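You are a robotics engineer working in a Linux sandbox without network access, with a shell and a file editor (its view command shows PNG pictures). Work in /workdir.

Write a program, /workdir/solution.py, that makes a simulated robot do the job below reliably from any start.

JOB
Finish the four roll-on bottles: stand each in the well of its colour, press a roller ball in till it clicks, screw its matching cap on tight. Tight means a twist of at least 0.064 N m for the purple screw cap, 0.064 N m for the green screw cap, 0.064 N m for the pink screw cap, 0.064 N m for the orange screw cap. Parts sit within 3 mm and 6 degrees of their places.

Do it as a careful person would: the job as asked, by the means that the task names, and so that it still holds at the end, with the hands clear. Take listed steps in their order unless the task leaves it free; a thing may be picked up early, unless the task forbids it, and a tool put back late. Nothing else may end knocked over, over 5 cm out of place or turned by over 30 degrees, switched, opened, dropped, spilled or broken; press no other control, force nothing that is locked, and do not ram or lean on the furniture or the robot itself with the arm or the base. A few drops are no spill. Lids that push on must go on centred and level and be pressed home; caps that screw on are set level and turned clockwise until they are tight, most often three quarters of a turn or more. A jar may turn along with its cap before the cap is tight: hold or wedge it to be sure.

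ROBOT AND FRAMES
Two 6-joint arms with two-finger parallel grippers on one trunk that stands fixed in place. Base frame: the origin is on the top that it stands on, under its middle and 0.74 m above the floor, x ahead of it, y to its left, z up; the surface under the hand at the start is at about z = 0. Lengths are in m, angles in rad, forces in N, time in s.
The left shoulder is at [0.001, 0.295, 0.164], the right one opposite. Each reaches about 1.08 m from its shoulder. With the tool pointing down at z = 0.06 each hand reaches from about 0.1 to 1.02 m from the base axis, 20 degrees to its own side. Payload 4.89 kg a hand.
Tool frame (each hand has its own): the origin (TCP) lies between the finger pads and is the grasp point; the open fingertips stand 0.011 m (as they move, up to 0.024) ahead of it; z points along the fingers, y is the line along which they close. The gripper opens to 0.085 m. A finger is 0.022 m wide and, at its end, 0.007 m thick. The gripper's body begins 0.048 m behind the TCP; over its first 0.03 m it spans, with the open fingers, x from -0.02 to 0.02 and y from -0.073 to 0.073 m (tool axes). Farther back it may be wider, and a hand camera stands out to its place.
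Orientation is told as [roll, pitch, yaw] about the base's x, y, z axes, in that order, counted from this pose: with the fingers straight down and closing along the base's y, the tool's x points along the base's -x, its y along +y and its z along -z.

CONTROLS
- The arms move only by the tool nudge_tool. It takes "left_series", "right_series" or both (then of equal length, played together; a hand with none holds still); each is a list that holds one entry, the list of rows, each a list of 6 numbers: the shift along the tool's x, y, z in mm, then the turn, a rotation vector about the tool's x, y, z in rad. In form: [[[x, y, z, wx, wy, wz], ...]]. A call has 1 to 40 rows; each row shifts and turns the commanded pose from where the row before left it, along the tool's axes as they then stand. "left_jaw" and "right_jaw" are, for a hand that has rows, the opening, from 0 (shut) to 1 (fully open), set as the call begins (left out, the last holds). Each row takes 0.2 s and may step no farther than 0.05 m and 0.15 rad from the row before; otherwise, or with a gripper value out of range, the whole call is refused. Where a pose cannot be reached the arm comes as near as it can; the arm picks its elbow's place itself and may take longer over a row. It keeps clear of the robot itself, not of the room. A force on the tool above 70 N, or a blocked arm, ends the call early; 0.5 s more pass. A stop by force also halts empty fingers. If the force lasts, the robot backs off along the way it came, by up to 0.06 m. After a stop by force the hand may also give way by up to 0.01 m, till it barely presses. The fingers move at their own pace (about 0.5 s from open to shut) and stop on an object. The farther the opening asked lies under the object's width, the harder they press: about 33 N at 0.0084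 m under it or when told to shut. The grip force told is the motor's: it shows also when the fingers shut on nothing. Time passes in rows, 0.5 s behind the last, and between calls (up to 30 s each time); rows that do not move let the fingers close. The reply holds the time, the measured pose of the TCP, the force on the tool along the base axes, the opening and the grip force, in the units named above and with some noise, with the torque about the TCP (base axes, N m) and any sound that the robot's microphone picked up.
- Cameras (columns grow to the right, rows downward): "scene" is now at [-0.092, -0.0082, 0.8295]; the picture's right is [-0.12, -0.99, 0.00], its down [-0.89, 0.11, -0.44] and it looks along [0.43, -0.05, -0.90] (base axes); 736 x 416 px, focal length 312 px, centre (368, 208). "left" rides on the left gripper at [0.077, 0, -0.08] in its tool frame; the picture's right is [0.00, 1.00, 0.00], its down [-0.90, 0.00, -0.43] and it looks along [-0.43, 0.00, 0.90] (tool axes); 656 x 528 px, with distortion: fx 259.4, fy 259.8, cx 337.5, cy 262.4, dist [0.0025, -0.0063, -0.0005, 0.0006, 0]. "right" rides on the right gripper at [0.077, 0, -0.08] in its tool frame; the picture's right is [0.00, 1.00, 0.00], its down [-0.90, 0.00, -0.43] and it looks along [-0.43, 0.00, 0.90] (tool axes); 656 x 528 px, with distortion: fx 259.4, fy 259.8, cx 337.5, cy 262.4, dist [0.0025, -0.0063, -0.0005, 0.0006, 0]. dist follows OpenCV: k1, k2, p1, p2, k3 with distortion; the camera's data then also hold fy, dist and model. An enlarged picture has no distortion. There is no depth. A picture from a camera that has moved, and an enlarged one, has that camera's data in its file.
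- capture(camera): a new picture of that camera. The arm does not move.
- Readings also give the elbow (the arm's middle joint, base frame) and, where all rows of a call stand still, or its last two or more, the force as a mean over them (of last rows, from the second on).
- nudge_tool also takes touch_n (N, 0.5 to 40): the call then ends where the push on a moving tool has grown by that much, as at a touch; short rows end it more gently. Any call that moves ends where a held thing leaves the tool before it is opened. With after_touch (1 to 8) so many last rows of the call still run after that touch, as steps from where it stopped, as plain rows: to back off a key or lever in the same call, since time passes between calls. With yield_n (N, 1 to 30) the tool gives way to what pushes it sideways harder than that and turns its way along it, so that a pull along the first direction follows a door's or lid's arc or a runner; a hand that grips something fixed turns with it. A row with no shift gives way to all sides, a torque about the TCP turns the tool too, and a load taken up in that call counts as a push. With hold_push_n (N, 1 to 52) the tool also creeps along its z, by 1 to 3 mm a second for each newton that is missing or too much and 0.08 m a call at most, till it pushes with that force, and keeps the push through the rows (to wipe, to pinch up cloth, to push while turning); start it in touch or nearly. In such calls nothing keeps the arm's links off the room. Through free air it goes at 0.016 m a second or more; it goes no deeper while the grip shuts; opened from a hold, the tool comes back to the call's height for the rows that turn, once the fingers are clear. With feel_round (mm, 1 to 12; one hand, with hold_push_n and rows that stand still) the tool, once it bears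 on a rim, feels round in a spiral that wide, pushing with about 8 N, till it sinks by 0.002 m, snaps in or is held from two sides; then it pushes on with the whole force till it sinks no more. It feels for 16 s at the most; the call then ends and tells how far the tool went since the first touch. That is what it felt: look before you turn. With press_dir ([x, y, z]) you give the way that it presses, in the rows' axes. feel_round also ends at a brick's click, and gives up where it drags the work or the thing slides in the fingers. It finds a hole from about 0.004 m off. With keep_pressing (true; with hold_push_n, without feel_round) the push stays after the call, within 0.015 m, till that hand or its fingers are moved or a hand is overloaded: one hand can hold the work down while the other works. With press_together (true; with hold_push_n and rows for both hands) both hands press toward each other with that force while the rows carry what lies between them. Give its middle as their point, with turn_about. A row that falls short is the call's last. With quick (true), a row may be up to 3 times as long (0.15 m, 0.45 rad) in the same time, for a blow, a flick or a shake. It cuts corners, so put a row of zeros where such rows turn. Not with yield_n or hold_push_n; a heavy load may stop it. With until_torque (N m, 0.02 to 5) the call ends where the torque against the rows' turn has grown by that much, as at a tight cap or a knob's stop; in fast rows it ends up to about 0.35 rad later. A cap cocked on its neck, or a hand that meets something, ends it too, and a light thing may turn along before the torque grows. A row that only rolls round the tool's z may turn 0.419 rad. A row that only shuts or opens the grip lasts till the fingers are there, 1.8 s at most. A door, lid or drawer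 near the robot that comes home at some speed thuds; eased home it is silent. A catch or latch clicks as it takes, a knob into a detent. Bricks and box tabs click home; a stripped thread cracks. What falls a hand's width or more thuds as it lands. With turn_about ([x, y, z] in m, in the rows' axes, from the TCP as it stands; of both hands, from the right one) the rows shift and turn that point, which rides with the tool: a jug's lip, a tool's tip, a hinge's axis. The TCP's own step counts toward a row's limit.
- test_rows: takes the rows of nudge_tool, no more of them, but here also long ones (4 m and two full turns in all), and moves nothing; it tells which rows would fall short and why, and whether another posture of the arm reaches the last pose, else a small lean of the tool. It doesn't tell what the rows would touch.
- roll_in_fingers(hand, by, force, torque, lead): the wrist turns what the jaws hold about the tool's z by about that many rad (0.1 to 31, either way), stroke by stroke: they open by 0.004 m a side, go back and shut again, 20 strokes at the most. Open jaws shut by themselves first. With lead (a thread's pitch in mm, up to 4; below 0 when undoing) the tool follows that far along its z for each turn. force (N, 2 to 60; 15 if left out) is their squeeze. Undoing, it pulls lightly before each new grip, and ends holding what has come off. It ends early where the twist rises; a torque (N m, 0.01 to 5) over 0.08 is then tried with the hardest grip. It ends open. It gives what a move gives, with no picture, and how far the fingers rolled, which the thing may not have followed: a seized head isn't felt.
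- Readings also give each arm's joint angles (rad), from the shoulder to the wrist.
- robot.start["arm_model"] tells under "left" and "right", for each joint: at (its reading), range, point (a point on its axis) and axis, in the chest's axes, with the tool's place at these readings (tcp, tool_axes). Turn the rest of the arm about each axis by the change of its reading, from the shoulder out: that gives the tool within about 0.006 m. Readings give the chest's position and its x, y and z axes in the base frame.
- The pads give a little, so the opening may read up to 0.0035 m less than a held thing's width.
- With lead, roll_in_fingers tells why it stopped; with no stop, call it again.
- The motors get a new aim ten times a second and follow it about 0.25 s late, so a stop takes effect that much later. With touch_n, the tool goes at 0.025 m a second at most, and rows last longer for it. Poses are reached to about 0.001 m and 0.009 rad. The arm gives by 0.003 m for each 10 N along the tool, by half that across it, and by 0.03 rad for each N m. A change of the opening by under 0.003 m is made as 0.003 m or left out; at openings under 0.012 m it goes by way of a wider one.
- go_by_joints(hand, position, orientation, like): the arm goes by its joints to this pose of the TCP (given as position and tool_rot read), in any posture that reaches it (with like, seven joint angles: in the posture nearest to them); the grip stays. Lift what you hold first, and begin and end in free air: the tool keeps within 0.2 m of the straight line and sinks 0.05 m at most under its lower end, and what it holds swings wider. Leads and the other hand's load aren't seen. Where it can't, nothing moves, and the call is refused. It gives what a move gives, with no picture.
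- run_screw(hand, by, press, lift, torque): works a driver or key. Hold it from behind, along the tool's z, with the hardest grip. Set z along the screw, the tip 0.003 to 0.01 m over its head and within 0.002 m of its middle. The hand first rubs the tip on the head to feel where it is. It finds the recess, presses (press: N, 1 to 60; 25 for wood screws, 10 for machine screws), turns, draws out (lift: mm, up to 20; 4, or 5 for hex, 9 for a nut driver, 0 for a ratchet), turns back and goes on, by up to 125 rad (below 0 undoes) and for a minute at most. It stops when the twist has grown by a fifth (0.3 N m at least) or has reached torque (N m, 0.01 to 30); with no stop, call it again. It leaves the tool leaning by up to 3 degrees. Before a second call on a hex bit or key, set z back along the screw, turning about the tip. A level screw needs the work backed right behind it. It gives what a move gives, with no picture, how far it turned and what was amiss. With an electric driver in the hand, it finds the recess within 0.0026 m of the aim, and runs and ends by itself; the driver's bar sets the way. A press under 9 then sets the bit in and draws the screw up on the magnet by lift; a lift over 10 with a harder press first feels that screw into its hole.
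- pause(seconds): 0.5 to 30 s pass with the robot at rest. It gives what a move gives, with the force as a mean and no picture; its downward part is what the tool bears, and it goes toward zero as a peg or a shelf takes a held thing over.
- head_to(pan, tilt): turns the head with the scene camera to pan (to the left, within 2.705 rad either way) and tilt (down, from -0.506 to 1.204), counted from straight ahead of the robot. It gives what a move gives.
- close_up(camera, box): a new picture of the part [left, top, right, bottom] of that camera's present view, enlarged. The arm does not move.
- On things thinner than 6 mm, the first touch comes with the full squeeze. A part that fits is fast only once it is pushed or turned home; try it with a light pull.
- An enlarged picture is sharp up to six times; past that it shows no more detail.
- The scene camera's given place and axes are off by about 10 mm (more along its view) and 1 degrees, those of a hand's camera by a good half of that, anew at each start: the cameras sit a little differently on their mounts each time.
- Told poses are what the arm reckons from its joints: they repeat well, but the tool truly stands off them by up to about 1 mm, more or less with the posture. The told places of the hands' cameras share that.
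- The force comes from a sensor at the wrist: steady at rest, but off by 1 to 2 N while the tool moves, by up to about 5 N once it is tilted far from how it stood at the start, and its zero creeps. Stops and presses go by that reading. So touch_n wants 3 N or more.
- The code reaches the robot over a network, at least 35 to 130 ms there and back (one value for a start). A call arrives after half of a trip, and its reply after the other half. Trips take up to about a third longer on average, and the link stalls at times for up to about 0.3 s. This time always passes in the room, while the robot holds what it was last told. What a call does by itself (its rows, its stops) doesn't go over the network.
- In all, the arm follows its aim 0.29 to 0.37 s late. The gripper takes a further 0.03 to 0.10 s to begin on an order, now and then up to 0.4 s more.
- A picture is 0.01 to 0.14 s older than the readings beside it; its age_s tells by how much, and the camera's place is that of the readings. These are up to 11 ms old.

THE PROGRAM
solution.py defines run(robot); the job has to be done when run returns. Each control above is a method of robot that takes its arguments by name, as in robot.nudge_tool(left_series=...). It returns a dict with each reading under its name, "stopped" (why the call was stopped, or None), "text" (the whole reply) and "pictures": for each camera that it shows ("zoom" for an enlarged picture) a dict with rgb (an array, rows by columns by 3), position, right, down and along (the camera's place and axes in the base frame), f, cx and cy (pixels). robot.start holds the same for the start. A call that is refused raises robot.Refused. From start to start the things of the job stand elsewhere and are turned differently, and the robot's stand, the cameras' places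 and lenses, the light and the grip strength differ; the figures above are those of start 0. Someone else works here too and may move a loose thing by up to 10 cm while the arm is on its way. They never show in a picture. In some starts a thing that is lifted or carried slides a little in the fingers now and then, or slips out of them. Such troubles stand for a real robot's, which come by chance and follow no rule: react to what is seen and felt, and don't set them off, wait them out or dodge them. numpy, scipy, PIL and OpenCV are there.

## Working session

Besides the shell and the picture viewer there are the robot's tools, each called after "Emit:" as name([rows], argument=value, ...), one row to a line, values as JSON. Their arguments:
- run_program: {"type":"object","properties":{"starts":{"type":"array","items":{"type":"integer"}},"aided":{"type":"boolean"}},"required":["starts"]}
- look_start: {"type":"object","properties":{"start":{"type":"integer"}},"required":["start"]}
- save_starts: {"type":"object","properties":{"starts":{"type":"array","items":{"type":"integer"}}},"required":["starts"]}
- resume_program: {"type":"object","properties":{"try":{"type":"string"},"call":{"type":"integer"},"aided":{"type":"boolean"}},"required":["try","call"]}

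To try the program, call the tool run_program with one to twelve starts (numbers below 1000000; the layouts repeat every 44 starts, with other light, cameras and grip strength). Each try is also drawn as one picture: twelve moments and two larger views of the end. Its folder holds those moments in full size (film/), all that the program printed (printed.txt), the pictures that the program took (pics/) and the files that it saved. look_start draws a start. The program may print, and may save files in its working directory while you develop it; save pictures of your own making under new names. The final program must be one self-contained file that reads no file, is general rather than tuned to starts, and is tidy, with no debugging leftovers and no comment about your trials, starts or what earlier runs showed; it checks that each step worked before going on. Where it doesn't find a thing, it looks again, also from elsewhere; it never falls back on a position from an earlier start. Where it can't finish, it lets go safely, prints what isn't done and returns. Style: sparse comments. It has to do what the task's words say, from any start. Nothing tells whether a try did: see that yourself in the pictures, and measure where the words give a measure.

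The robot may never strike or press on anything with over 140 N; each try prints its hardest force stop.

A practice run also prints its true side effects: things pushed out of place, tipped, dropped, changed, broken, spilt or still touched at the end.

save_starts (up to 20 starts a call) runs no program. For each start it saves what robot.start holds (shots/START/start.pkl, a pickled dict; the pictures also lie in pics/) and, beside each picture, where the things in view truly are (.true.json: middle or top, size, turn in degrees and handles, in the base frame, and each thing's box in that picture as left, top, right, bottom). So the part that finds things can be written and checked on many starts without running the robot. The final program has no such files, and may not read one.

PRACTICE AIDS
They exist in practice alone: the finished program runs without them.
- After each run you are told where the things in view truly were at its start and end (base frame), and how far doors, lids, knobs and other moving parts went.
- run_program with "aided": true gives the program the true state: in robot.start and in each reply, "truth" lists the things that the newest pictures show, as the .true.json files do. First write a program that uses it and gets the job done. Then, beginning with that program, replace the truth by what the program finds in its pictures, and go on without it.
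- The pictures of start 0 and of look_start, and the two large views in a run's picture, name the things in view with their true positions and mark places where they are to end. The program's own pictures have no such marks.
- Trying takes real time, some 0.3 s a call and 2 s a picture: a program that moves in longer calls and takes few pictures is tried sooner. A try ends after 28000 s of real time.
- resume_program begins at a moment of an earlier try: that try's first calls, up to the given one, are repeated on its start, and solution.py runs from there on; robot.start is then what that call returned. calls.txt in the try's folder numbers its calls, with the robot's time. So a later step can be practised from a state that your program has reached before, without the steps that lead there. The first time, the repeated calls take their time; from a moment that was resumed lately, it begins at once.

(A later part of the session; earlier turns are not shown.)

```bash
cd /workdir && wc -l src/*.py && cat src/a_head.py src/b_plan.py
```

```text
  125 src/a_head.py
  374 src/b_plan.py
  345 src/c_vision.py
  137 src/d_move.py
  184 src/e_look.py
  366 src/f_job.py
 1531 total
"""Finish four roll-on bottles: stand each in its well, click a roller ball in, screw its cap on."""
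from contextlib import suppress
from dataclasses import dataclass, replace
from functools import cached_property
from itertools import product

import cv2
import numpy as np
from scipy.optimize import least_squares
from scipy.spatial.transform import Rotation

MM = 0.001
UP = np.array([0.0, 0.0, 1.0])
SIDE = {"left": 1, "right": -1}
OTHER = {"left": "right", "right": "left"}
COLOURS = ("purple", "green", "pink", "orange")

# The workplace in the block's frame: x along the wells, y toward the leaflet, z up from the table.
BOARD_TOP, RACK_TOP, BLOCK_TOP, WELL_FLOOR = 0.012, 0.028, 0.048, 0.024
WELL_X = (np.arange(4) - 1.5) * 0.056
LABEL_Y = -0.028
LEAFLET_SLOPE = np.radians(63)
SOCKETS = np.array([[0.1675 + 0.045 * k, 0.09, 0.031] for k in range(4)])
HALF = {"bottle": np.array([12.5, 12.5, 35.5]) * MM, "cap": np.array([12, 12, 15.5]) * MM,
        "ball": np.array([8, 8, 12]) * MM}
GRIP_WIDTH = {"bottle": 0.025, "cap": 0.024, "ball": 0.014}


class Trouble(Exception):
    """A step did not work out; the caller may look again and retry."""


class NoWay(Trouble):
    """No clear path leads to a pose."""


class Misfit(Trouble):
    """A part did not go into its seat."""


class Missing(Trouble):
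    """Trying again at once would not help."""


def unit(v):
    return v / np.linalg.norm(v, axis=-1, keepdims=True)


def wrap(angle):
    return (angle + np.pi) % (2 * np.pi) - np.pi


def turn(axis, angle):
    return Rotation.from_rotvec(np.multiply.outer(angle, np.eye(3)["xyz".index(axis)])).as_matrix()


def tool_rotation(yaw, tilt=0.0):
    return turn("z", yaw) @ turn("y", tilt) @ np.diag([-1.0, 1.0, -1.0])


@dataclass
class Pose:
    p: np.ndarray
    R: np.ndarray

    def __matmul__(self, other):
        return Pose(self.p + self.R @ other.p, self.R @ other.R)

    def inverse(self):
        return Pose(-self.R.T @ self.p, self.R.T)

    def to_world(self, points):
        return np.asarray(points) @ self.R.T + self.p

    def to_local(self, points):
        return (np.asarray(points) - self.p) @ self.R

    def moved(self, shift):
        return Pose(self.p + shift, self.R)

    def backed(self, distance):
        return self.moved(-distance * self.R[:, 2])

    @property
    def yaw(self):
        return np.arctan2(self.R[1, 0], self.R[0, 0])


def flat_pose(x, y, z, yaw):
    return Pose(np.array([x, y, z], float), turn("z", yaw))


def lying_pose(x, y, z, heading):
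    return Pose(np.array([x, y, z], float), turn("z", heading) @ turn("y", np.pi / 2))


def apart(a, b):
    return np.linalg.norm(a.p - b.p), Rotation.from_matrix(a.R.T @ b.R).magnitude()


@dataclass
class Thing:
    """The pose is at its middle, with z toward the bottle's neck, the cap's top or the ball."""
    kind: str
    index: int
    pose: Pose
    ends_known: bool = True

    @property
    def key(self):
        return self.kind, self.index

    @property
    def name(self):
        return "roller ball" if self.kind == "ball" else f"{COLOURS[self.index]} {self.kind}"

    @property
    def shade(self):
        return "white" if self.kind == "ball" else COLOURS[self.index]

    @property
    def attitude(self):
        up = self.pose.R[2, 2]
        return "upright" if up > 0.7 else "inverted" if up < -0.7 else "lying"


# ---------------------------------------------------------------- arms and obstacles

JOINT_LOW = np.array([-2.9, -1.6, 0.3, -1.1, 0.35, -2.98])
JOINT_HIGH = np.array([2.9, 1.9, 2.8, 4.7, 2.8, 2.98])
WRIST_TO_TCP = 0.242


def arm_base(hand):
    return np.array([0.06, 0.42 * SIDE[hand], 0.164])


def arm_plane(hand, heading):
    c, s, zero = np.cos(heading), np.sin(heading), np.zeros_like(heading)
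    return np.stack([c, s, zero], -1), SIDE[hand] * np.stack([s, -c, zero], -1)


def forward(hand, q):
    """Tool positions, tool rotations and link capsules (end, end, radius) for joint angles q."""
    ahead, across = arm_plane(hand, -SIDE[hand] * q[..., 0])
    lift, bend, flex, tilt, spin = (q[..., i, None] for i in range(1, 6))
    shoulder = arm_base(hand) + 0.138 * across
    elbow = shoulder + 0.425 * (np.sin(lift) * ahead + np.cos(lift) * UP)
    fore = elbow - 0.131 * across
    wrist1 = fore + 0.392 * (np.sin(lift + bend) * ahead + np.cos(lift + bend) * UP)
    dip = lift + bend - flex
    link = np.cos(dip) * ahead - np.sin(dip) * UP
    wrist2 = wrist1 + 0.127 * across
    wrist3 = wrist2 + 0.1 * link
    z = np.cos(tilt) * across - np.sin(tilt) * (np.sin(dip) * ahead + np.cos(dip) * UP)
    x = -np.cos(spin) * link + SIDE[hand] * np.sin(spin) * np.cross(z, link)
    links = [(shoulder - 0.1 * across, shoulder + 0.02 * across, 0.062), (shoulder, elbow, 0.054),
             (elbow + 0.02 * across, fore + 0.01 * across, 0.06), (fore, wrist1, 0.043),
             (wrist1 - 0.02 * across, wrist2, 0.044), (wrist2 - 0.025 * link, wrist3, 0.044),
             (wrist3 - 0.025 * z, wrist3 + 0.1 * z, 0.044)]
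    return wrist3 + WRIST_TO_TCP * z, np.stack([x, np.cross(z, x), z], -1), links


def inverse(hand, p, R):
    """Joint angles of the elbow-up posture; NaN where the pose is out of reach."""
    z = R[..., 2]
    w = p - WRIST_TO_TCP * z - arm_base(hand)
    with np.errstate(invalid="ignore"):
        reach = np.sqrt(w[..., 0] ** 2 + w[..., 1] ** 2 - 0.134 ** 2)
        heading = wrap(np.arctan2(w[..., 1], w[..., 0]) + SIDE[hand] * np.arctan2(0.134, reach))
        ahead, across = arm_plane(hand, heading)
        tilt = np.arccos((z * across).sum(-1))
        dip = np.arctan2(-(z * ahead).sum(-1), -z[..., 2])
        out, high = reach - 0.1 * np.cos(dip), w[..., 2] + 0.1 * np.sin(dip)
        bend = np.arccos((out ** 2 + high ** 2 - 0.425 ** 2 - 0.392 ** 2) / (2 * 0.425 * 0.392))
        lift = np.arctan2(out, high) - np.arctan2(0.392 * np.sin(bend), 0.425 + 0.392 * np.cos(bend))
        link = np.cos(dip)[..., None] * ahead - np.sin(dip)[..., None] * UP
        spin = np.arctan2(SIDE[hand] * (R[..., 0] * np.cross(z, link)).sum(-1), -(R[..., 0] * link).sum(-1))
    return np.stack([-SIDE[hand] * heading, lift, bend, lift + bend - dip, tilt, spin], -1)


def joints_at(hand, poses):
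    return inverse(hand, np.array([pose.p for pose in poses]), np.array([pose.R for pose in poses]))


def fingertip(opening):
    return np.interp(opening, [0.02, 0.035, 0.05, 0.085], [0.0244, 0.0232, 0.0212, 0.011])


def hand_spheres(opening):
    """Rows of x, y, z, radius in the tool frame."""
    gap, tip = opening / 2 / MM, fingertip(opening) / MM
    half = [(x, gap + 3.3, tip - back, 3.5) for x in (-7.5, 0, 7.5) for back in (3.5, 12, 23)]
    half += [(0, gap + 7, tip - back, 7.5) for back in (14, 26, 38)]
    half += [(0, gap + 14, -36, 18), (0, 45, -62, 22), (0, 42, -85, 23), (80, 9, -101, 20)]
    middle = [(0, 0, -70, 24), (0, 0, -112, 42), (-38, 0, -103, 25), (52, 0, -115, 20)]
    return np.array(half + [(x, -y, z, r) for x, y, z, r in half] + middle) * MM


def thing_spheres(kind, pose):
    radius = HALF[kind][0] * (1.3 if kind == "bottle" else 1.1)
    along = np.linspace(-1, 1, 5) * (HALF[kind][2] - 0.6 * radius)
    return np.c_[pose.p + np.outer(along, pose.R[:, 2]), np.full(5, radius)]


def box(frame, x, y, z, margin=0.0):
    """A rounded box is (pose, half sizes, radius)."""
    span = np.array([x, y, z], float)
    return Pose(frame.to_world(span.mean(1)), frame.R), np.diff(span)[:, 0] / 2, margin


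def capsule(a, b, radius):
    a, b = np.array(a, float), np.array(b, float)
    z = unit(b - a)
    x = unit(np.cross(z, [0.31, 0.57, 0.76]))
    return Pose((a + b) / 2, np.c_[x, np.cross(z, x), z]), np.array([0, 0, np.linalg.norm(b - a) / 2]), radius


def thing_box(thing):
    rounding = 0.002 if thing.kind == "bottle" else 0.5 * HALF[thing.kind][0]
    return thing.pose, HALF[thing.kind] - rounding, rounding


def leaflet_box(site, leaflet):
    """leaflet is the middle of the sheet's lower edge; until it is measured, all its usual places count."""
    foot, half = (leaflet, 0.21) if leaflet else (site @ flat_pose(-0.012, 0.162, 0, 0), 0.325)
    return box(foot @ Pose(np.zeros(3), turn("x", LEAFLET_SLOPE)), (-half, half), (0, 0.297), (-0.05, 0), 0.005)


def fixed_obstacles(site, leaflet):
    base = flat_pose(0, 0, 0, 0)
    return [box(site, (-2, 2), (-2, 2), (-1, 0)),
            box(site, (-0.35, 0.35), (-0.115, 0.155), (-1, BOARD_TOP)),
            box(site, (-0.122, 0.122), (-0.042, 0.042), (-1, BLOCK_TOP)),
            box(site, (0.145, 0.325), (0.0775, 0.1025), (-1, RACK_TOP)),
            box(site, (-2, 2), (0.42, 2), (-1, 2), 0.02),                # back wall
            box(site, (0.655, 2), (-2, 2), (-1, 2), 0.02),               # side wall
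            box(site, (0.575, 1), (-1, -0.21), (0.32, 0.36), 0.02),      # towel bar
            box(site, (0.55, 1), (-1, -0.38), (-1, 0.36), 0.02),         # towel
            leaflet_box(site, leaflet),
            capsule([0, 0, -0.05], [0, 0, 0.06], 0.06),                  # the head's pole
            box(base, (-0.09, 0.075), (-0.03, 0.03), (0.085, 0.115), 0.01),
            capsule([0.005, 0, 0.1], [-0.09, 0, 0.8], 0.035),
            capsule([-0.09, -0.04, 0.84], [-0.09, 0.04, 0.84], 0.07)]


def column(hand):
    return capsule(arm_base(hand) - 0.164 * UP, arm_base(hand) + 0.01 * UP, 0.078)


def arm_obstacles(hand, q):
    p, R, links = forward(hand, q)
    return [capsule(a, b, radius + 0.012) for a, b, radius in links] + [
        box(Pose(p, R), (-0.02, 0.02), (-0.07, 0.07), (-0.1, 0.025), 0.015),
        box(Pose(p, R), (-0.055, 0.1), (-0.04, 0.04), (-0.14, -0.08), 0.015)]


def distances(points, boxes):
    """Signed distance from each point to each rounded box."""
    axes = np.stack([pose.R for pose, _, _ in boxes], -1).astype(np.float32)
    origins = np.stack([pose.p @ pose.R for pose, _, _ in boxes], -1).astype(np.float32)
    halves = np.stack([half for _, half, _ in boxes], -1).astype(np.float32)
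    flat = points.reshape(-1, 3).astype(np.float32)
    over = [np.abs(flat @ axes[:, i] - origins[i]) - halves[i] for i in range(3)]
    outside = np.sqrt(sum(np.maximum(o, 0) ** 2 for o in over))
    inside = np.minimum(np.maximum(np.maximum(over[0], over[1]), over[2]), 0)
    radii = np.array([radius for _, _, radius in boxes], np.float32)
    return (outside + inside - radii).reshape(points.shape[:-1] + (len(boxes),))


def segment_distance(points, a, b):
    span = (b - a)[:, None]
    offset = points - a[:, None]
    share = np.clip((offset * span).sum(-1) / (span * span).sum(-1), 0, 1)
    return np.linalg.norm(offset - share[..., None] * span, axis=-1)


def clearance(hand, q, spheres, obstacles):
    """The least gap that the arm and its hand keep at each posture; -1 outside the joints' range."""
    gaps = np.full(len(q), -1.0)
    valid = np.flatnonzero(((q > JOINT_LOW) & (q < JOINT_HIGH)).all(-1))
    for start in range(0, len(valid), 100):
        part = valid[start:start + 100]
        p, R, links = forward(hand, q[part])
        points, radii = [p[:, None] + spheres[:, :3] @ R.transpose(0, 2, 1)], [spheres[:, 3]]
        for (a, b, radius), count in zip(links[::-1], (4, 3, 4, 9, 4, 8, 2)):
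            points.append(a[:, None] + np.linspace(0, 1, count)[:, None] * (b - a)[:, None])
            radii.append(np.full(count, radius))
        points, radii = np.concatenate(points, 1), np.concatenate(radii)
        gap = distances(points, obstacles).min(-1) - radii
        tool, wrist = len(spheres), len(spheres) + 11
        post = np.broadcast_to(arm_base(hand), p.shape)
        own_parts = [(post - 0.164 * UP, post + 0.01 * UP, 0.078)] + links
        for (a, b, radius), count, spare in zip(own_parts, [wrist] * 3 + [tool] * 3, (0.012, 0.02, 0.016, 0.008, 0.008, 0.008)):
            own = segment_distance(points[:, :count], a, b) - radii[:count] - radius - spare
            gap[:, :count] = np.minimum(gap[:, :count], own)
        gaps[part] = gap.min(-1)
    return gaps


def straight(a, b, step=0.045, swing=0.14):
    """Poses from a (left out) to b."""
    vector = Rotation.from_matrix(a.R.T @ b.R).as_rotvec()
    count = max(1, int(np.ceil(max(np.linalg.norm(b.p - a.p) / step, np.linalg.norm(vector) / swing))))
    return [Pose(a.p + share * (b.p - a.p), a.R @ Rotation.from_rotvec(share * vector).as_matrix())
            for share in np.arange(1, count + 1) / count]


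def by_joints(hand, a, b, step=0.045, swing=0.14):
    """Poses along the straight line in joint space from a (left out) to b."""
    share = np.linspace(0, 1, 41)
    p, R, _ = forward(hand, a + share[:, None] * (b - a))
    turns = Rotation.from_matrix(R[:-1].transpose(0, 2, 1) @ R[1:]).magnitude()
    effort = np.r_[0, np.cumsum(np.maximum(np.linalg.norm(np.diff(p, axis=0), axis=1) / step, turns / swing) + 1e-9)]
    share = np.interp(np.linspace(0, effort[-1], int(np.ceil(effort[-1])) + 1)[1:], effort, share)
    p, R, _ = forward(hand, a + share[:, None] * (b - a))
    return [Pose(*pair) for pair in zip(p, R)]


def lowest_point(pose, spheres):
    return (pose.to_world(spheres[:, :3])[:, 2] - spheres[:, 3]).min()


def plan_route(hand, start, goal, spheres, obstacles, rng, direct=True):
    """Poses that lead from start to goal clear of everything, or None."""
    ends = clearance(hand, joints_at(hand, [start, goal]), spheres, obstacles)

    def is_clear(route, margin):
        fine = [pose for a, b in zip([start] + route, route) for pose in straight(a, b, 0.016, 0.075)]
        q = joints_at(hand, [start] + fine)
        if not np.abs(np.diff(q, axis=0)).max() < 0.25:
            return False
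        needed = np.full(len(fine), margin)
        for end, gap in zip((start, goal), ends):
            away = np.array([np.linalg.norm(pose.p - end.p) + 0.1 * np.abs(pose.R - end.R).max() for pose in fine])
            needed = np.minimum(needed, gap - 0.002 + 0.1 * away)
        return (clearance(hand, q[1:], spheres, obstacles) >= needed).all()

    def raised(pose, floor):
        return pose.moved(max(0.0, floor - lowest_point(pose, spheres)) * UP)

    def through(floor, stops):
        first, last = raised(start, floor), raised(goal, floor)
        q = joints_at(hand, [first] + stops + [last])
        if np.isnan(q).any():
            return None
        middle = [pose for a, b in zip(q, q[1:]) for pose in by_joints(hand, a, b)]
        if min(lowest_point(pose, spheres) for pose in middle) < min(floor, 0.095) - 0.002:
            return None
        return (straight(start, first) if first.p[2] > start.p[2] else []) + middle + (
            straight(last, goal) if last.p[2] > goal.p[2] else [])

    distance, angle = apart(start, goal)
    if direct and distance < 0.08 and angle < 0.5 and is_clear(straight(start, goal), 0.008):
        return straight(start, goal)
    for floor in (0.1, 0.115, 0.135, 0.17, 0.22, 0.3) if direct else ():
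        route = through(floor, [])
        if route and is_clear(route, 0.012):
            return route
    for attempt in range(120):
        stops = []
        for share in ((0.5,), (0.2, 0.8))[attempt % 2]:
            p = start.p + share * (goal.p - start.p) + rng.normal(0, [0.1, 0.1, 0.04])
            p[2] = max(p[2], rng.uniform(0.16, 0.4))
            stops.append(Pose(p, tool_rotation(rng.uniform(-2.2, 2.2), rng.normal(0, 0.25))))
        if clearance(hand, joints_at(hand, stops), spheres, obstacles).min() > 0.02:
            route = through(rng.choice([0.0, 0.1, 0.1, 0.15, 0.22]), stops)
            if route and is_clear(route, 0.012 if attempt < 60 else 0.005):
                return route
    return None


# ---------------------------------------------------------------- grasps and places

APPROACH, LIFT = 0.055, 0.06


@dataclass
class Grasp:
    hand: str
    tool: Pose
    width: float
    opening: float
    cost: float


def grasp_shapes(thing, leans, spins):
    """Tool poses round a thing, with width and cost. The lean is the hand's angle from the thing's z."""
    along = {"bottle": 4, "cap": 1, "ball": 2.6}[thing.kind] * MM
    pinch = thing.pose.p + along * thing.pose.R[:, 2]
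    for lean, spin in product(leans, spins):
        R = thing.pose.R @ tool_rotation(spin, lean)
        if R[2, 2] > -0.45 or abs(R[2, 1]) > 0.55:
            continue
        for depth in (3,) if thing.kind == "ball" else (6, 3.5, 1):
            if thing.kind == "cap" and depth < 3 and abs(np.sin(2 * lean)) < 0.8:
                continue
            tool = Pose(pinch + (depth * MM - fingertip(GRIP_WIDTH[thing.kind])) * R[:, 2], R)
            yield tool, GRIP_WIDTH[thing.kind], 0.1 * (6 - depth) + 4 * abs(R[2, 1])


def end_grasp_shapes(cap):
    """A lying cap taken by its two ends, for when its sides cannot be reached."""
    axis = cap.pose.R[:, 2]
    for flip, tilt, shift, depth in product((0, np.pi), np.radians([0, 25, -25]), (0, 5, -5), (6, 2, -1)):
        R = tool_rotation(np.arctan2(axis[1], axis[0]) + np.pi / 2 + flip, tilt)
        width = 2 * HALF["cap"][2]
        p = cap.pose.p + shift * MM * R[:, 0] + (depth * MM - fingertip(width)) * R[:, 2]
        yield Pose(p, R), width, 1 + 0.15 * (6 - depth) + 0.1 * abs(shift)


def candidate_shapes(thing, purpose):
    """purpose: "seat" (along the axis, for fitting), "tip" (for a quarter turn) or "shift"."""
    count = 4 if thing.kind == "bottle" else 12 if thing.attitude == "lying" else 24
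    spins = np.arange(count) * 2 * np.pi / count
    if purpose == "seat":
        return list(grasp_shapes(thing, [0.0], spins))
    if purpose == "tip":
        leans = np.radians([45, -45, 38, -38, 52, -52, 60, -60])
        leans = np.pi - leans if thing.attitude == "inverted" else leans
        return [(tool, width, cost + 2 * abs(-tool.R[2, 2] - 0.707))
                for tool, width, cost in grasp_shapes(thing, leans, spins) if abs(tool.R[2, 1]) < 0.1]
    shapes = list(grasp_shapes(thing, np.radians(np.arange(-180, 180, 15)), spins[::2] if count == 24 else spins))
    if thing.attitude != "lying":
        shapes = [shape for shape in shapes if abs(shape[0].R[2, 1]) < 0.1]
    elif thing.kind == "cap":
        shapes += end_grasp_shapes(thing)
    return [(tool, width, cost + 4 * (1 + tool.R[2, 2])) for tool, width, cost in shapes]


def stroke_clearance(hand, tools, opening, obstacles):
    """For each tool pose, the least gap on the way in along z and on the way up."""
    spheres = hand_spheres(opening)
    p, R = np.array([tool.p for tool in tools]), np.array([tool.R for tool in tools])
    q = inverse(hand, p, R)
    gap = clearance(hand, q, spheres, obstacles)
    for back, rise, spare in ((APPROACH, 0, 0.004), (0, LIFT, 0.004), (0.02, 0, 0), (0, 0.02, 0)):
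        ok = np.flatnonzero(gap > 0)
        other = inverse(hand, p[ok] - back * R[ok, :, 2] + rise * UP, R[ok])
        gap[ok] = np.where(np.abs(other - q[ok]).max(-1) < 1, np.minimum(
            gap[ok], clearance(hand, other, spheres, obstacles) - spare), -1)
    return gap, q


def find_grasps(hand, thing, purpose, obstacles):
    shapes = candidate_shapes(thing, purpose)
    found = []
    for spare, penalty in ((0.016, 0), (0.007, 1.0)):
        for width in {width for _, width, _ in shapes}:
            group = [shape for shape in shapes if shape[1] == width]
            gaps, q = stroke_clearance(hand, [tool for tool, _, _ in group], width + spare, obstacles)
            found += [Grasp(hand, tool, width, width + spare, cost + penalty + 250 * max(0, 0.006 - gap) + strain)
                      for (tool, _, cost), gap, strain in zip(group, gaps, awkwardness(q)) if gap > 0.0015]
        if len(found) > 3:
            break
    return sorted(found, key=lambda grasp: grasp.cost)


def awkwardness(q):
    return 0.15 * np.abs(q[:, 5]) + 4 * np.maximum(np.abs(q[:, 5]) - 2.6, 0) + 4 * np.maximum(q[:, 2] - 2.6, 0)


def free_spots(site, obstacles, near):
    """Roomy places on the board with their costs, the best first."""
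    grid = np.array(list(product(np.arange(-0.3, 0.301, 0.03), np.arange(-0.075, 0.11, 0.03), [0.03])))
    points = site.to_world(grid)
    room = distances(points, obstacles[2:]).min(-1)
    cost = 2 * np.linalg.norm(points - near, axis=1) + 40 * np.maximum(0.075 - room, 0)
    cost += 8 * np.maximum(0.24 - points[:, 0], 0)
    chosen = []
    for k in np.argsort(cost):
        if room[k] > 0.035 and all(np.linalg.norm(points[k] - points[j]) > 0.05 for j in chosen):
            chosen.append(k)
    return [(points[k] * [1, 1, 0], cost[k]) for k in chosen[:14]]


def find_rests(grasp, thing, purpose, site, obstacles):
    """Where and how to set a grasped thing down on the board: (cost, tool pose, thing) triples."""
    held = grasp.tool.inverse() @ thing.pose
    axis = held.R[:, 2]
    attitude = thing.attitude
    if purpose == "tip":
        attitude = "upright" if attitude == "lying" else "lying"
    wanted = {"upright": 1, "lying": 0, "inverted": -1}[attitude]
    tilts = [0.0] if abs(axis[1]) > 0.7 else wrap(np.arange(4) * np.pi / 2 - np.arctan2(-axis[0], -axis[2]))
    tilts = [t for t in tilts if abs(t) < 1.15 and abs((tool_rotation(0, t) @ axis)[2] - wanted) < 0.2]
    height = BOARD_TOP + HALF[thing.kind][0 if attitude == "lying" else 2]
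    options = []
    for (spot, cost), yaw, tilt in product(free_spots(site, obstacles, thing.pose.p), np.arange(-6, 6) * np.pi / 6, tilts):
        R = tool_rotation(yaw, tilt)
        options.append((cost, Pose(spot + height * UP - R @ held.p, R)))
    if not options:
        return []
    gaps, q = stroke_clearance(grasp.hand, [tool for _, tool in options], grasp.width + 0.014, obstacles)
    travel = np.abs(q - joints_at(grasp.hand, [grasp.tool])).max(-1)
    rests = [(cost + strain + 0.3 * way + 250 * max(0, 0.005 - gap), tool, replace(thing, pose=tool @ held))
             for (cost, tool), gap, way, strain in zip(options, gaps, travel, awkwardness(q)) if gap > 0.0015]
    return sorted(rests, key=lambda rest: rest[0])
```

```bash
cd /workdir && cat src/c_vision.py
```

```text
# ---------------------------------------------------------------- pictures

def ramp(x, middle, width):
    return np.clip(0.5 + (x - middle) / width, 0, 1)


@dataclass
class Picture:
    rgb: np.ndarray
    pose: Pose
    f: float
    centre: np.ndarray

    def pixels(self, local):
        return self.centre + self.f * local[..., :2] / np.maximum(local[..., 2:], 0.01)

    def project(self, points):
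        return self.pixels(self.pose.to_local(points))

    def on_level(self, pixel, z):
        ray = self.pose.R @ np.r_[(pixel - self.centre) / self.f, 1]
        return self.pose.p + ray * (z - self.pose.p[2]) / min(ray[2], -0.01)

    def scale_at(self, point):
        return self.f / max(self.pose.to_local(point)[2], 0.01)

    def shows(self, pixels, border=1):
        return ((pixels > border) & (pixels < np.array(self.rgb.shape[1::-1]) - 1 - border)).all(-1)

    @cached_property
    def smooth(self):
        return cv2.GaussianBlur(self.rgb.astype(np.float32) + 2, (0, 0), 1.0)

    @staticmethod
    def surroundings(channel):
        coarse = cv2.resize(np.minimum(channel, 255).astype(np.uint8), None, fx=0.1, fy=0.1, interpolation=cv2.INTER_AREA)
        return cv2.resize(np.float32(cv2.medianBlur(coarse, 31)), channel.shape[::-1])

    @cached_property
    def tints(self):
        """For each shade, how much each pixel looks like it, from 0 to 1."""
        hue, saturation, value = cv2.split(cv2.cvtColor(self.smooth, cv2.COLOR_RGB2HSV))
        light = value / self.surroundings(value)
        red, blue = (np.log(self.smooth[..., k] / self.smooth[..., 1]) for k in (0, 2))

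        def within(low, high):
            return ramp((high - low) / 2 - np.abs((hue - (low + high) / 2 + 180) % 360 - 180), 0, 8)

        # Shaded faces are lit warmly by the table, so a dark purple has the hue of a bright pink.
        rosy = ramp(red + blue, 0.46, 0.16) * ramp(blue, -0.16, 0.15) * ramp(red, 0.07, 0.1)
        bluish = ramp(blue - 0.4 * red - 0.2 * np.log(light), 0.26, 0.12)
        tints = {"purple": rosy * bluish * ramp(light, 0.2, 0.25),
                 "pink": rosy * (1 - bluish) * ramp(light, 0.45, 0.25),
                 "green": within(68, 158) * ramp(saturation, 0.24, 0.16) * ramp(light, 0.15, 0.25),
                 "orange": within(17, 48) * ramp(saturation + 0.12 * np.log2(light), 0.7, 0.2) * ramp(light, 0.35, 0.25)}
        tints["glass"] = within(335, 394) * ramp(saturation, 0.2, 0.2) * ramp(-light, -0.7, 0.3) * (1 - tints["pink"])
        pale = self.smooth.min(-1)
        tints["white"] = ramp(np.log(pale / self.surroundings(pale)), 0.45, 1.0)
        return tints

    def blobs(self, shade, z):
        """Middle pixel, place on the level z and area there of each patch of a shade."""
        mask = cv2.morphologyEx((self.tints[shade] > 0.5).astype(np.uint8), cv2.MORPH_CLOSE, np.ones((3, 3)))
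        found = []
        for contour in cv2.findContours(mask, cv2.RETR_EXTERNAL, cv2.CHAIN_APPROX_SIMPLE)[0]:
            moments = cv2.moments(cv2.convexHull(contour))
            if moments["m00"] > 6:
                pixel = np.array([moments["m10"], moments["m01"]]) / moments["m00"]
                place = self.on_level(pixel, z)
                found.append((pixel, place, moments["m00"] / self.scale_at(place) ** 2))
        return found


def sample(image, pixels):
    grid = pixels.reshape(len(pixels), -1, 2).astype(np.float32)
    values = cv2.remap(image, grid, None, cv2.INTER_LINEAR, borderMode=cv2.BORDER_REPLICATE)
    return values.reshape(pixels.shape[:-1] + image.shape[2:])


def cuboid(x, y, z):
    return np.array(list(product(x, y, z)), float) * MM


def rings(radius, *levels):
    return np.concatenate([turn("z", np.arange(32) * np.pi / 16) @ [radius, 0, z] for z in levels]) * MM


BOTTLE_GLASS = [cuboid((-12.3, 12.3), (-12.3, 12.3), (-35.3, 20.3)), rings(8.8, 20, 35.5)]
BOTTLE_LABEL = cuboid([12.6], (-10.3, 10.3), (-22.8, 17.2))
BLOCK_LABELS = [cuboid((-23.1, 23.1), (-8.1, 8.1), [0]) + [x, LABEL_Y, BLOCK_TOP] for x in WELL_X]


def patches(thing, eye):
    """The convex parts of a thing that show from eye: (shade, points in the thing's frame)."""
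    if thing.kind == "cap":
        return [(thing.shade, rings(12, -15.5, 15.5))]
    if thing.kind == "ball":
        parts = [rings(7, 8)] if thing.attitude == "upright" else [rings(7, -1, 8), rings(8, -3, -1), rings(6, -11, -3)]
        return [("white", part) for part in parts] + [("glass", np.r_[rings(4.5, 8), rings(2.5, 11.2)])]
    eye = thing.pose.to_local(eye)
    faces = [R for R in turn("z", np.arange(4) * np.pi / 2) if unit(eye - 0.0125 * R[:, 0]) @ R[:, 0] > 0.1]
    return [("glass", part) for part in BOTTLE_GLASS] + [(thing.shade, BOTTLE_LABEL @ R.T) for R in faces]


def outline(picture, frame, parts, count=56):
    """Points spread along the joint outline of convex parts, with their outward normals in the picture."""
    corners = [picture.pixels(frame.to_world(part)).astype(np.float32) for part in parts]
    points, normals = [], []
    for part, pixels in zip(parts, corners):
        hull = cv2.convexHull(pixels, returnPoints=False)[:, 0]
        ahead = np.roll(hull, -1)
        sides = pixels[ahead] - pixels[hull]
        lengths = np.linalg.norm(sides, axis=1)
        stops = (np.arange(count) + 0.5) / count * lengths.sum()
        k = np.searchsorted(np.cumsum(lengths), stops)
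        share = (1 - (np.cumsum(lengths)[k] - stops) / lengths[k])[:, None]
        outward = unit(sides[k, ::-1] * [1, -1])
        others = [cv2.convexHull(other) for other in corners if other is not pixels]
        free = [all(cv2.pointPolygonTest(other, tuple(pixel), False) < 0 for other in others)
                for pixel in pixels[hull[k]] + share * sides[k] + outward]
        points.append((part[hull[k]] + share * (part[ahead[k]] - part[hull[k]]))[free])
        normals.append(outward[free])
    return np.concatenate(points), np.concatenate(normals)


def find_edges(picture, shade, local, normals, reach):
    """Looks along the normals for where a shade ends: the pixels, which of them are clear, and the scale."""
    pixels, scale = picture.pixels(local), picture.f / max(local[:, 2].mean(), 0.02)
    gap = int(np.clip(0.0012 * scale, 3, 10))
    half = int(2 * max(reach * scale, 2)) + gap
    steps = np.arange(-half, half + 1) / 2
    lines = pixels[:, None] + steps[:, None] * normals[:, None]
    tint, colour = sample(picture.tints[shade], lines), sample(picture.smooth, lines)
    drop = np.maximum(tint[:, :-2 * gap] - tint[:, 2 * gap:], 0)
    response = drop * np.linalg.norm(colour[:, 2:] - colour[:, :-2], axis=-1)[:, gap - 1:1 - gap]
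    peak = response.argmax(1)
    near = response ** 4 * (np.abs(np.arange(response.shape[1]) - peak[:, None]) <= 3) + 1e-12
    targets = pixels + (near @ steps[gap:-gap] / near.sum(1))[:, None] * normals
    return targets, (drop[np.arange(len(peak)), peak] > 0.2) & picture.shows(targets, gap), scale


def fit_edges(pictures, parts, place, start, reaches, stiffness, lowest=-1.0):
    """Adjusts the numbers x till the parts' outlines, from the height lowest up, meet the edges in the pictures.

    place(x) gives the parts' frame as each camera sees it. Also returns the share of the outlines that fit."""
    x = np.array(start, float)
    for reach in reaches:
        found, total = [], 0
        for (k, frame), shade in product(enumerate(place(x)), {shade for shade, _ in parts}):
            points, normals = outline(pictures[k], frame, [part for name, part in parts if name == shade])
            targets, good, scale = find_edges(pictures[k], shade, frame.to_world(points), normals, reach)
            good &= points[:, 2] > lowest
            total += (points[:, 2] > lowest).sum()
            found.append((k, points[good], targets[good], normals[good] / scale / MM))

        def misses(y):
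            frames = place(y)
            return np.concatenate([((pictures[k].pixels(frames[k].to_world(points)) - targets) * normals).sum(1)
                                   for k, points, targets, normals in found])

        x = least_squares(lambda y: np.r_[misses(y), (y - start) * stiffness], x, loss="cauchy",
                          f_scale=0.15 * reach / MM, x_scale=1 / np.array(stiffness), max_nfev=15).x
    return x, (np.abs(misses(x)) < 0.6).sum() / total


# ---------------------------------------------------------------- the block and the leaflet

def find_labels(picture):
    """The pixels of the block's labels, by their colour's index: at least three in a row at the wells' pitch."""
    blobs = [[(pixel, place) for pixel, place, area in picture.blobs(colour, BLOCK_TOP) if 2e-4 < area < 11e-4]
             for colour in COLOURS]
    best = {}
    for first, last in ((0, 3), (0, 2), (1, 3)):
        for (_, a), (_, b) in product(blobs[first], blobs[last]):
            pitch = (b - a) / (last - first)
            if abs(np.linalg.norm(pitch) / 0.056 - 1) < 0.09 and pitch[1] < 0:
                row = {k: pixel for k in range(4) for pixel, place in blobs[k]
                       if np.linalg.norm(place - a - (k - first) * pitch) < 0.005}
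                best = max(best, row, key=len)
    return best if len(best) >= 3 else {}


def block_from_labels(picture, labels):
    places = np.array([picture.on_level(pixel, BLOCK_TOP) for pixel in labels.values()])
    (dx, dy), (x, y) = np.polyfit(WELL_X[list(labels)], places[:, :2], 1)
    return flat_pose(x, y, 0, np.arctan2(dy, dx)) @ flat_pose(0, -LABEL_Y, 0, 0)


def small_motion(x):
    return Pose(x[:3], Rotation.from_rotvec(x[3:]).as_matrix())


def calibrate(pictures, site):
    """The block's pose, the camera's offset from its told pose, and how well both fit the pictures."""
    labels = [find_labels(picture) for picture in pictures]
    stiffness = np.array([10, 10, 1, 30, 30, 30, 15, 15, 15.0])

    def place(x):
        return [(picture.pose @ small_motion(x[3:])).inverse() @ flat_pose(x[0], x[1], 0, x[2]) for picture in pictures]

    def misses(x):
        return np.concatenate([picture.pixels(frame.to_world(BLOCK_LABELS[k].mean(0))) - pixel
                               for picture, frame, row in zip(pictures, place(x), labels) for k, pixel in row.items()]
                              + [(x - start) * stiffness])

    start = np.r_[site.p[:2], site.yaw, np.zeros(6)]
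    x = least_squares(misses, start, loss="soft_l1", x_scale=1 / stiffness).x
    x, share = fit_edges(pictures, list(zip(COLOURS, BLOCK_LABELS)), place, x, (0.003, 0.0015, 0.001), stiffness)
    return flat_pose(x[0], x[1], 0, x[2]), small_motion(x[3:]), share


def find_leaflet(picture, site):
    """The middle of the pale sheet's lower edge, and how clearly its edges stand out from the table."""
    wood = (picture.smooth[..., 0] - picture.smooth[..., 2]) / picture.smooth.sum(-1)
    slope = np.array([0, np.cos(LEAFLET_SLOPE), np.sin(LEAFLET_SLOPE)])
    lower = [([x, 0, 0.002], [0, 0.002, 0]) for x in np.linspace(-0.2, 0.2, 41)]
    sides = [([0.21 * side, 0, 0.002] + up * slope, [-0.002 * side, 0, 0])
             for side in (-1, 1) for up in np.linspace(0.003, 0.06, 12)]
    points, inward = np.array(lower + sides).transpose(1, 0, 2)

    def best_of(*ranges):
        grid = np.array(list(product(*ranges)))
        shift, R = np.c_[grid[:, :2], np.zeros(len(grid))][:, None], turn("z", grid[:, 2]).transpose(0, 2, 1)
        outside, inside = (picture.project(site.to_world((points + sign * inward) @ R + shift)) for sign in (-1, 1))
        contrast = np.clip(sample(wood, outside) - sample(wood, inside), -0.08, 0.08) * picture.shows(outside)
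        return grid[contrast.mean(1).argmax()], contrast.mean(1).max() / 0.08

    (_, y, yaw), _ = best_of([0], np.arange(0.16, 0.225, 0.002), np.arange(-0.1, 0.1, 0.008))
    around = np.linspace(-1, 1, 9)
    (x, rise, yaw), _ = best_of(np.arange(-0.16, 0.16, 0.002), y + np.arange(-0.014, 0.015, 0.002), [yaw])
    (x, y, yaw), contrast = best_of(x + 0.003 * around, rise + 0.003 * around, yaw + 0.01 * around)
    return site @ flat_pose(x, y, 0, yaw), contrast


# ---------------------------------------------------------------- bottles, balls and caps

SURFACES = {BLOCK_TOP: (0, 0, 0.12, 0.04), RACK_TOP: (0.235, 0.09, 0.09, 0.0125),
            BOARD_TOP: (0, 0.02, 0.35, 0.135), 0.0: (0, 0, 9, 9)}


def may_rest_on(site, point, level):
    """Whether that level is the topmost surface under the point, give or take a few millimetres."""
    x, y, _ = site.to_local(point)
    inside = {top: min(dx - abs(x - mx), dy - abs(y - my)) for top, (mx, my, dx, dy) in SURFACES.items()}
    return inside[level] > -0.006 and all(depth < 0.006 for top, depth in inside.items() if top > level)


def stencil(picture, thing, shrink, origin):
    """Weights that reward a thing's shades inside its outline and count them against it just outside."""
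    canvas = np.zeros((141, 141), np.uint8)
    for shade, points in patches(thing, picture.pose.p):
        pixels = (picture.project(thing.pose.to_world(points)) + 0.5) * shrink - 0.5 - origin
        corners = cv2.convexHull((8 * pixels).round().astype(np.int32))
        cv2.fillConvexPoly(canvas, corners, 1 if shade == "glass" else 2, shift=3)
    rim = (cv2.dilate(canvas, np.ones((7, 7))) > 0) & (canvas == 0)
    weights = {thing.shade: (canvas == 2) - 0.5 * (canvas == 1) - 0.5 * rim, "glass": 0.5 * (canvas == 1)}
    return weights, (canvas == 2).sum() + 0.5 * (canvas == 1).sum()


def sharpness(picture, thing):
    """How much of a thing's silhouette runs along sharp changes in the picture, from 0 to 1."""
    parts = patches(thing, picture.pose.p)
    points, normals = outline(picture, picture.pose.inverse() @ thing.pose,
                              [part for shade, part in parts if shade == parts[0][0]])
    steps = np.linspace(-1, 1, 7) * max(0.0012 * picture.scale_at(thing.pose.p), 3)
    pixels = picture.project(thing.pose.to_world(points))
    colour = np.log(sample(picture.smooth, pixels[:, None] + steps[:, None] * normals[:, None]) + 12)
    change = np.linalg.norm(colour[:, 2:] - colour[:, :-2], axis=-1)
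    return ramp(change.max(1) - change.min(1), 0.15, 0.2).mean()


def recognise(picture, site, index, pixel, kinds):
    """The thing of one of these kinds that best explains what is near a pixel, and its score up to 1."""
    shrink = min(1.0, 1000 / picture.scale_at(picture.on_level(pixel, 0.03)))
    maps = {shade: np.pad(cv2.resize(tint, None, fx=shrink, fy=shrink, interpolation=cv2.INTER_AREA), 120)
            for shade, tint in picture.tints.items()}
    origin = (np.clip(pixel, 0, picture.rgb.shape[1::-1]) * shrink).astype(int) - 70

    def match(thing, slack):
        weights, total = stencil(picture, thing, shrink, origin)
        (x, y), size = origin + 120 - slack, 141 + 2 * slack
        response = sum(cv2.matchTemplate(maps[shade][y:y + size, x:x + size], np.float32(weight), cv2.TM_CCORR)
                       for shade, weight in weights.items())
        _, gain, _, spot = cv2.minMaxLoc(response)
        return gain / max(total, 1), (np.array(spot) - slack) / shrink

    results = [(0.0, None)]
    for kind, lying, level in product(kinds, (False, True), SURFACES):
        socket = kind == "ball" and not lying and level == RACK_TOP
        height = SOCKETS[0, 2] if socket else level + HALF[kind][0 if lying else 2]
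        if not may_rest_on(site, picture.on_level(pixel, height), level):
            continue

        def resting(yaw, shift=0):
            return Thing(kind, index, (lying_pose if lying else flat_pose)(*picture.on_level(pixel + shift, height), yaw))

        span = (180 if kind == "cap" else 360) if lying else 90 if kind == "bottle" else 1
        trials = [(*match(resting(yaw), 18), yaw) for yaw in np.radians(np.arange(0, span, 10))]
        _, shift, yaw = max(trials, key=lambda trial: trial[0])
        first = resting(yaw, shift)
        for guess in [first, reversed_thing(first)] if lying and kind != "cap" else [first]:
            thing, share = refine(picture, guess)
            results.append(((match(thing, 0)[0] + 2 * share + 2 * sharpness(picture, thing)) / 5, thing))
    return max(results, key=lambda result: result[0])[::-1]


def reversed_thing(thing):
    """The same thing end for end, with its coloured part staying in place."""
    shift = {"bottle": 2 * BOTTLE_LABEL[:, 2].mean(), "ball": -0.003, "cap": 0.0}[thing.kind]
    return replace(thing, pose=thing.pose @ Pose(shift * UP, turn("x", np.pi)))


def adjust(picture, thing, pose, stiffness, lowest=-1.0):
    """Fits pose(x), starting at the thing's own, to its edges."""
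    parts = [part for part in patches(thing, picture.pose.p) if part[0] != "glass"]
    if not parts:
        return thing, 0.0
    x, share = fit_edges([picture], parts, lambda x: [picture.pose.inverse() @ pose(x)], np.zeros(len(stiffness)),
                         (0.004, 0.002, 0.001), stiffness, lowest)
    return replace(thing, pose=pose(x)), share


def refine(picture, thing, lowest=-1.0):
    """A resting thing can shift and turn on its surface."""
    return adjust(picture, thing, lambda x: Pose(thing.pose.p + [x[0], x[1], 0], turn("z", x[2]) @ thing.pose.R),
                  [50, 50, 1], lowest)


def refine_held(picture, tool, load):
    """A held thing can slide down between the pads."""
    thing, share = adjust(picture, replace(load, pose=tool @ load.pose), lambda x: (tool @ load.pose).moved(x[0] * UP), [50])
    return replace(load, pose=tool.inverse() @ thing.pose), share


def orient_cap(picture, cap):
    """The cap with z toward its closed end, going by the end in view; None if that end shows too little."""
    eye = cap.pose.to_local(picture.pose.p)
    end = np.sign(eye[2])
    value = picture.smooth.max(-1)
    middle, rim = (np.median(sample(value, picture.project(cap.pose.to_world(points))))
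                   for points in (np.r_[rings(3, 15.5 * end), rings(6, 15.5 * end)], rings(10.3, 15.5 * end)))
    if unit(eye - end * HALF["cap"][2] * UP)[2] * end < 0.3 or 0.75 < middle / rim < 0.87:
        return None
    return cap if (middle / rim > 0.8) == (end > 0) else reversed_thing(cap)
```

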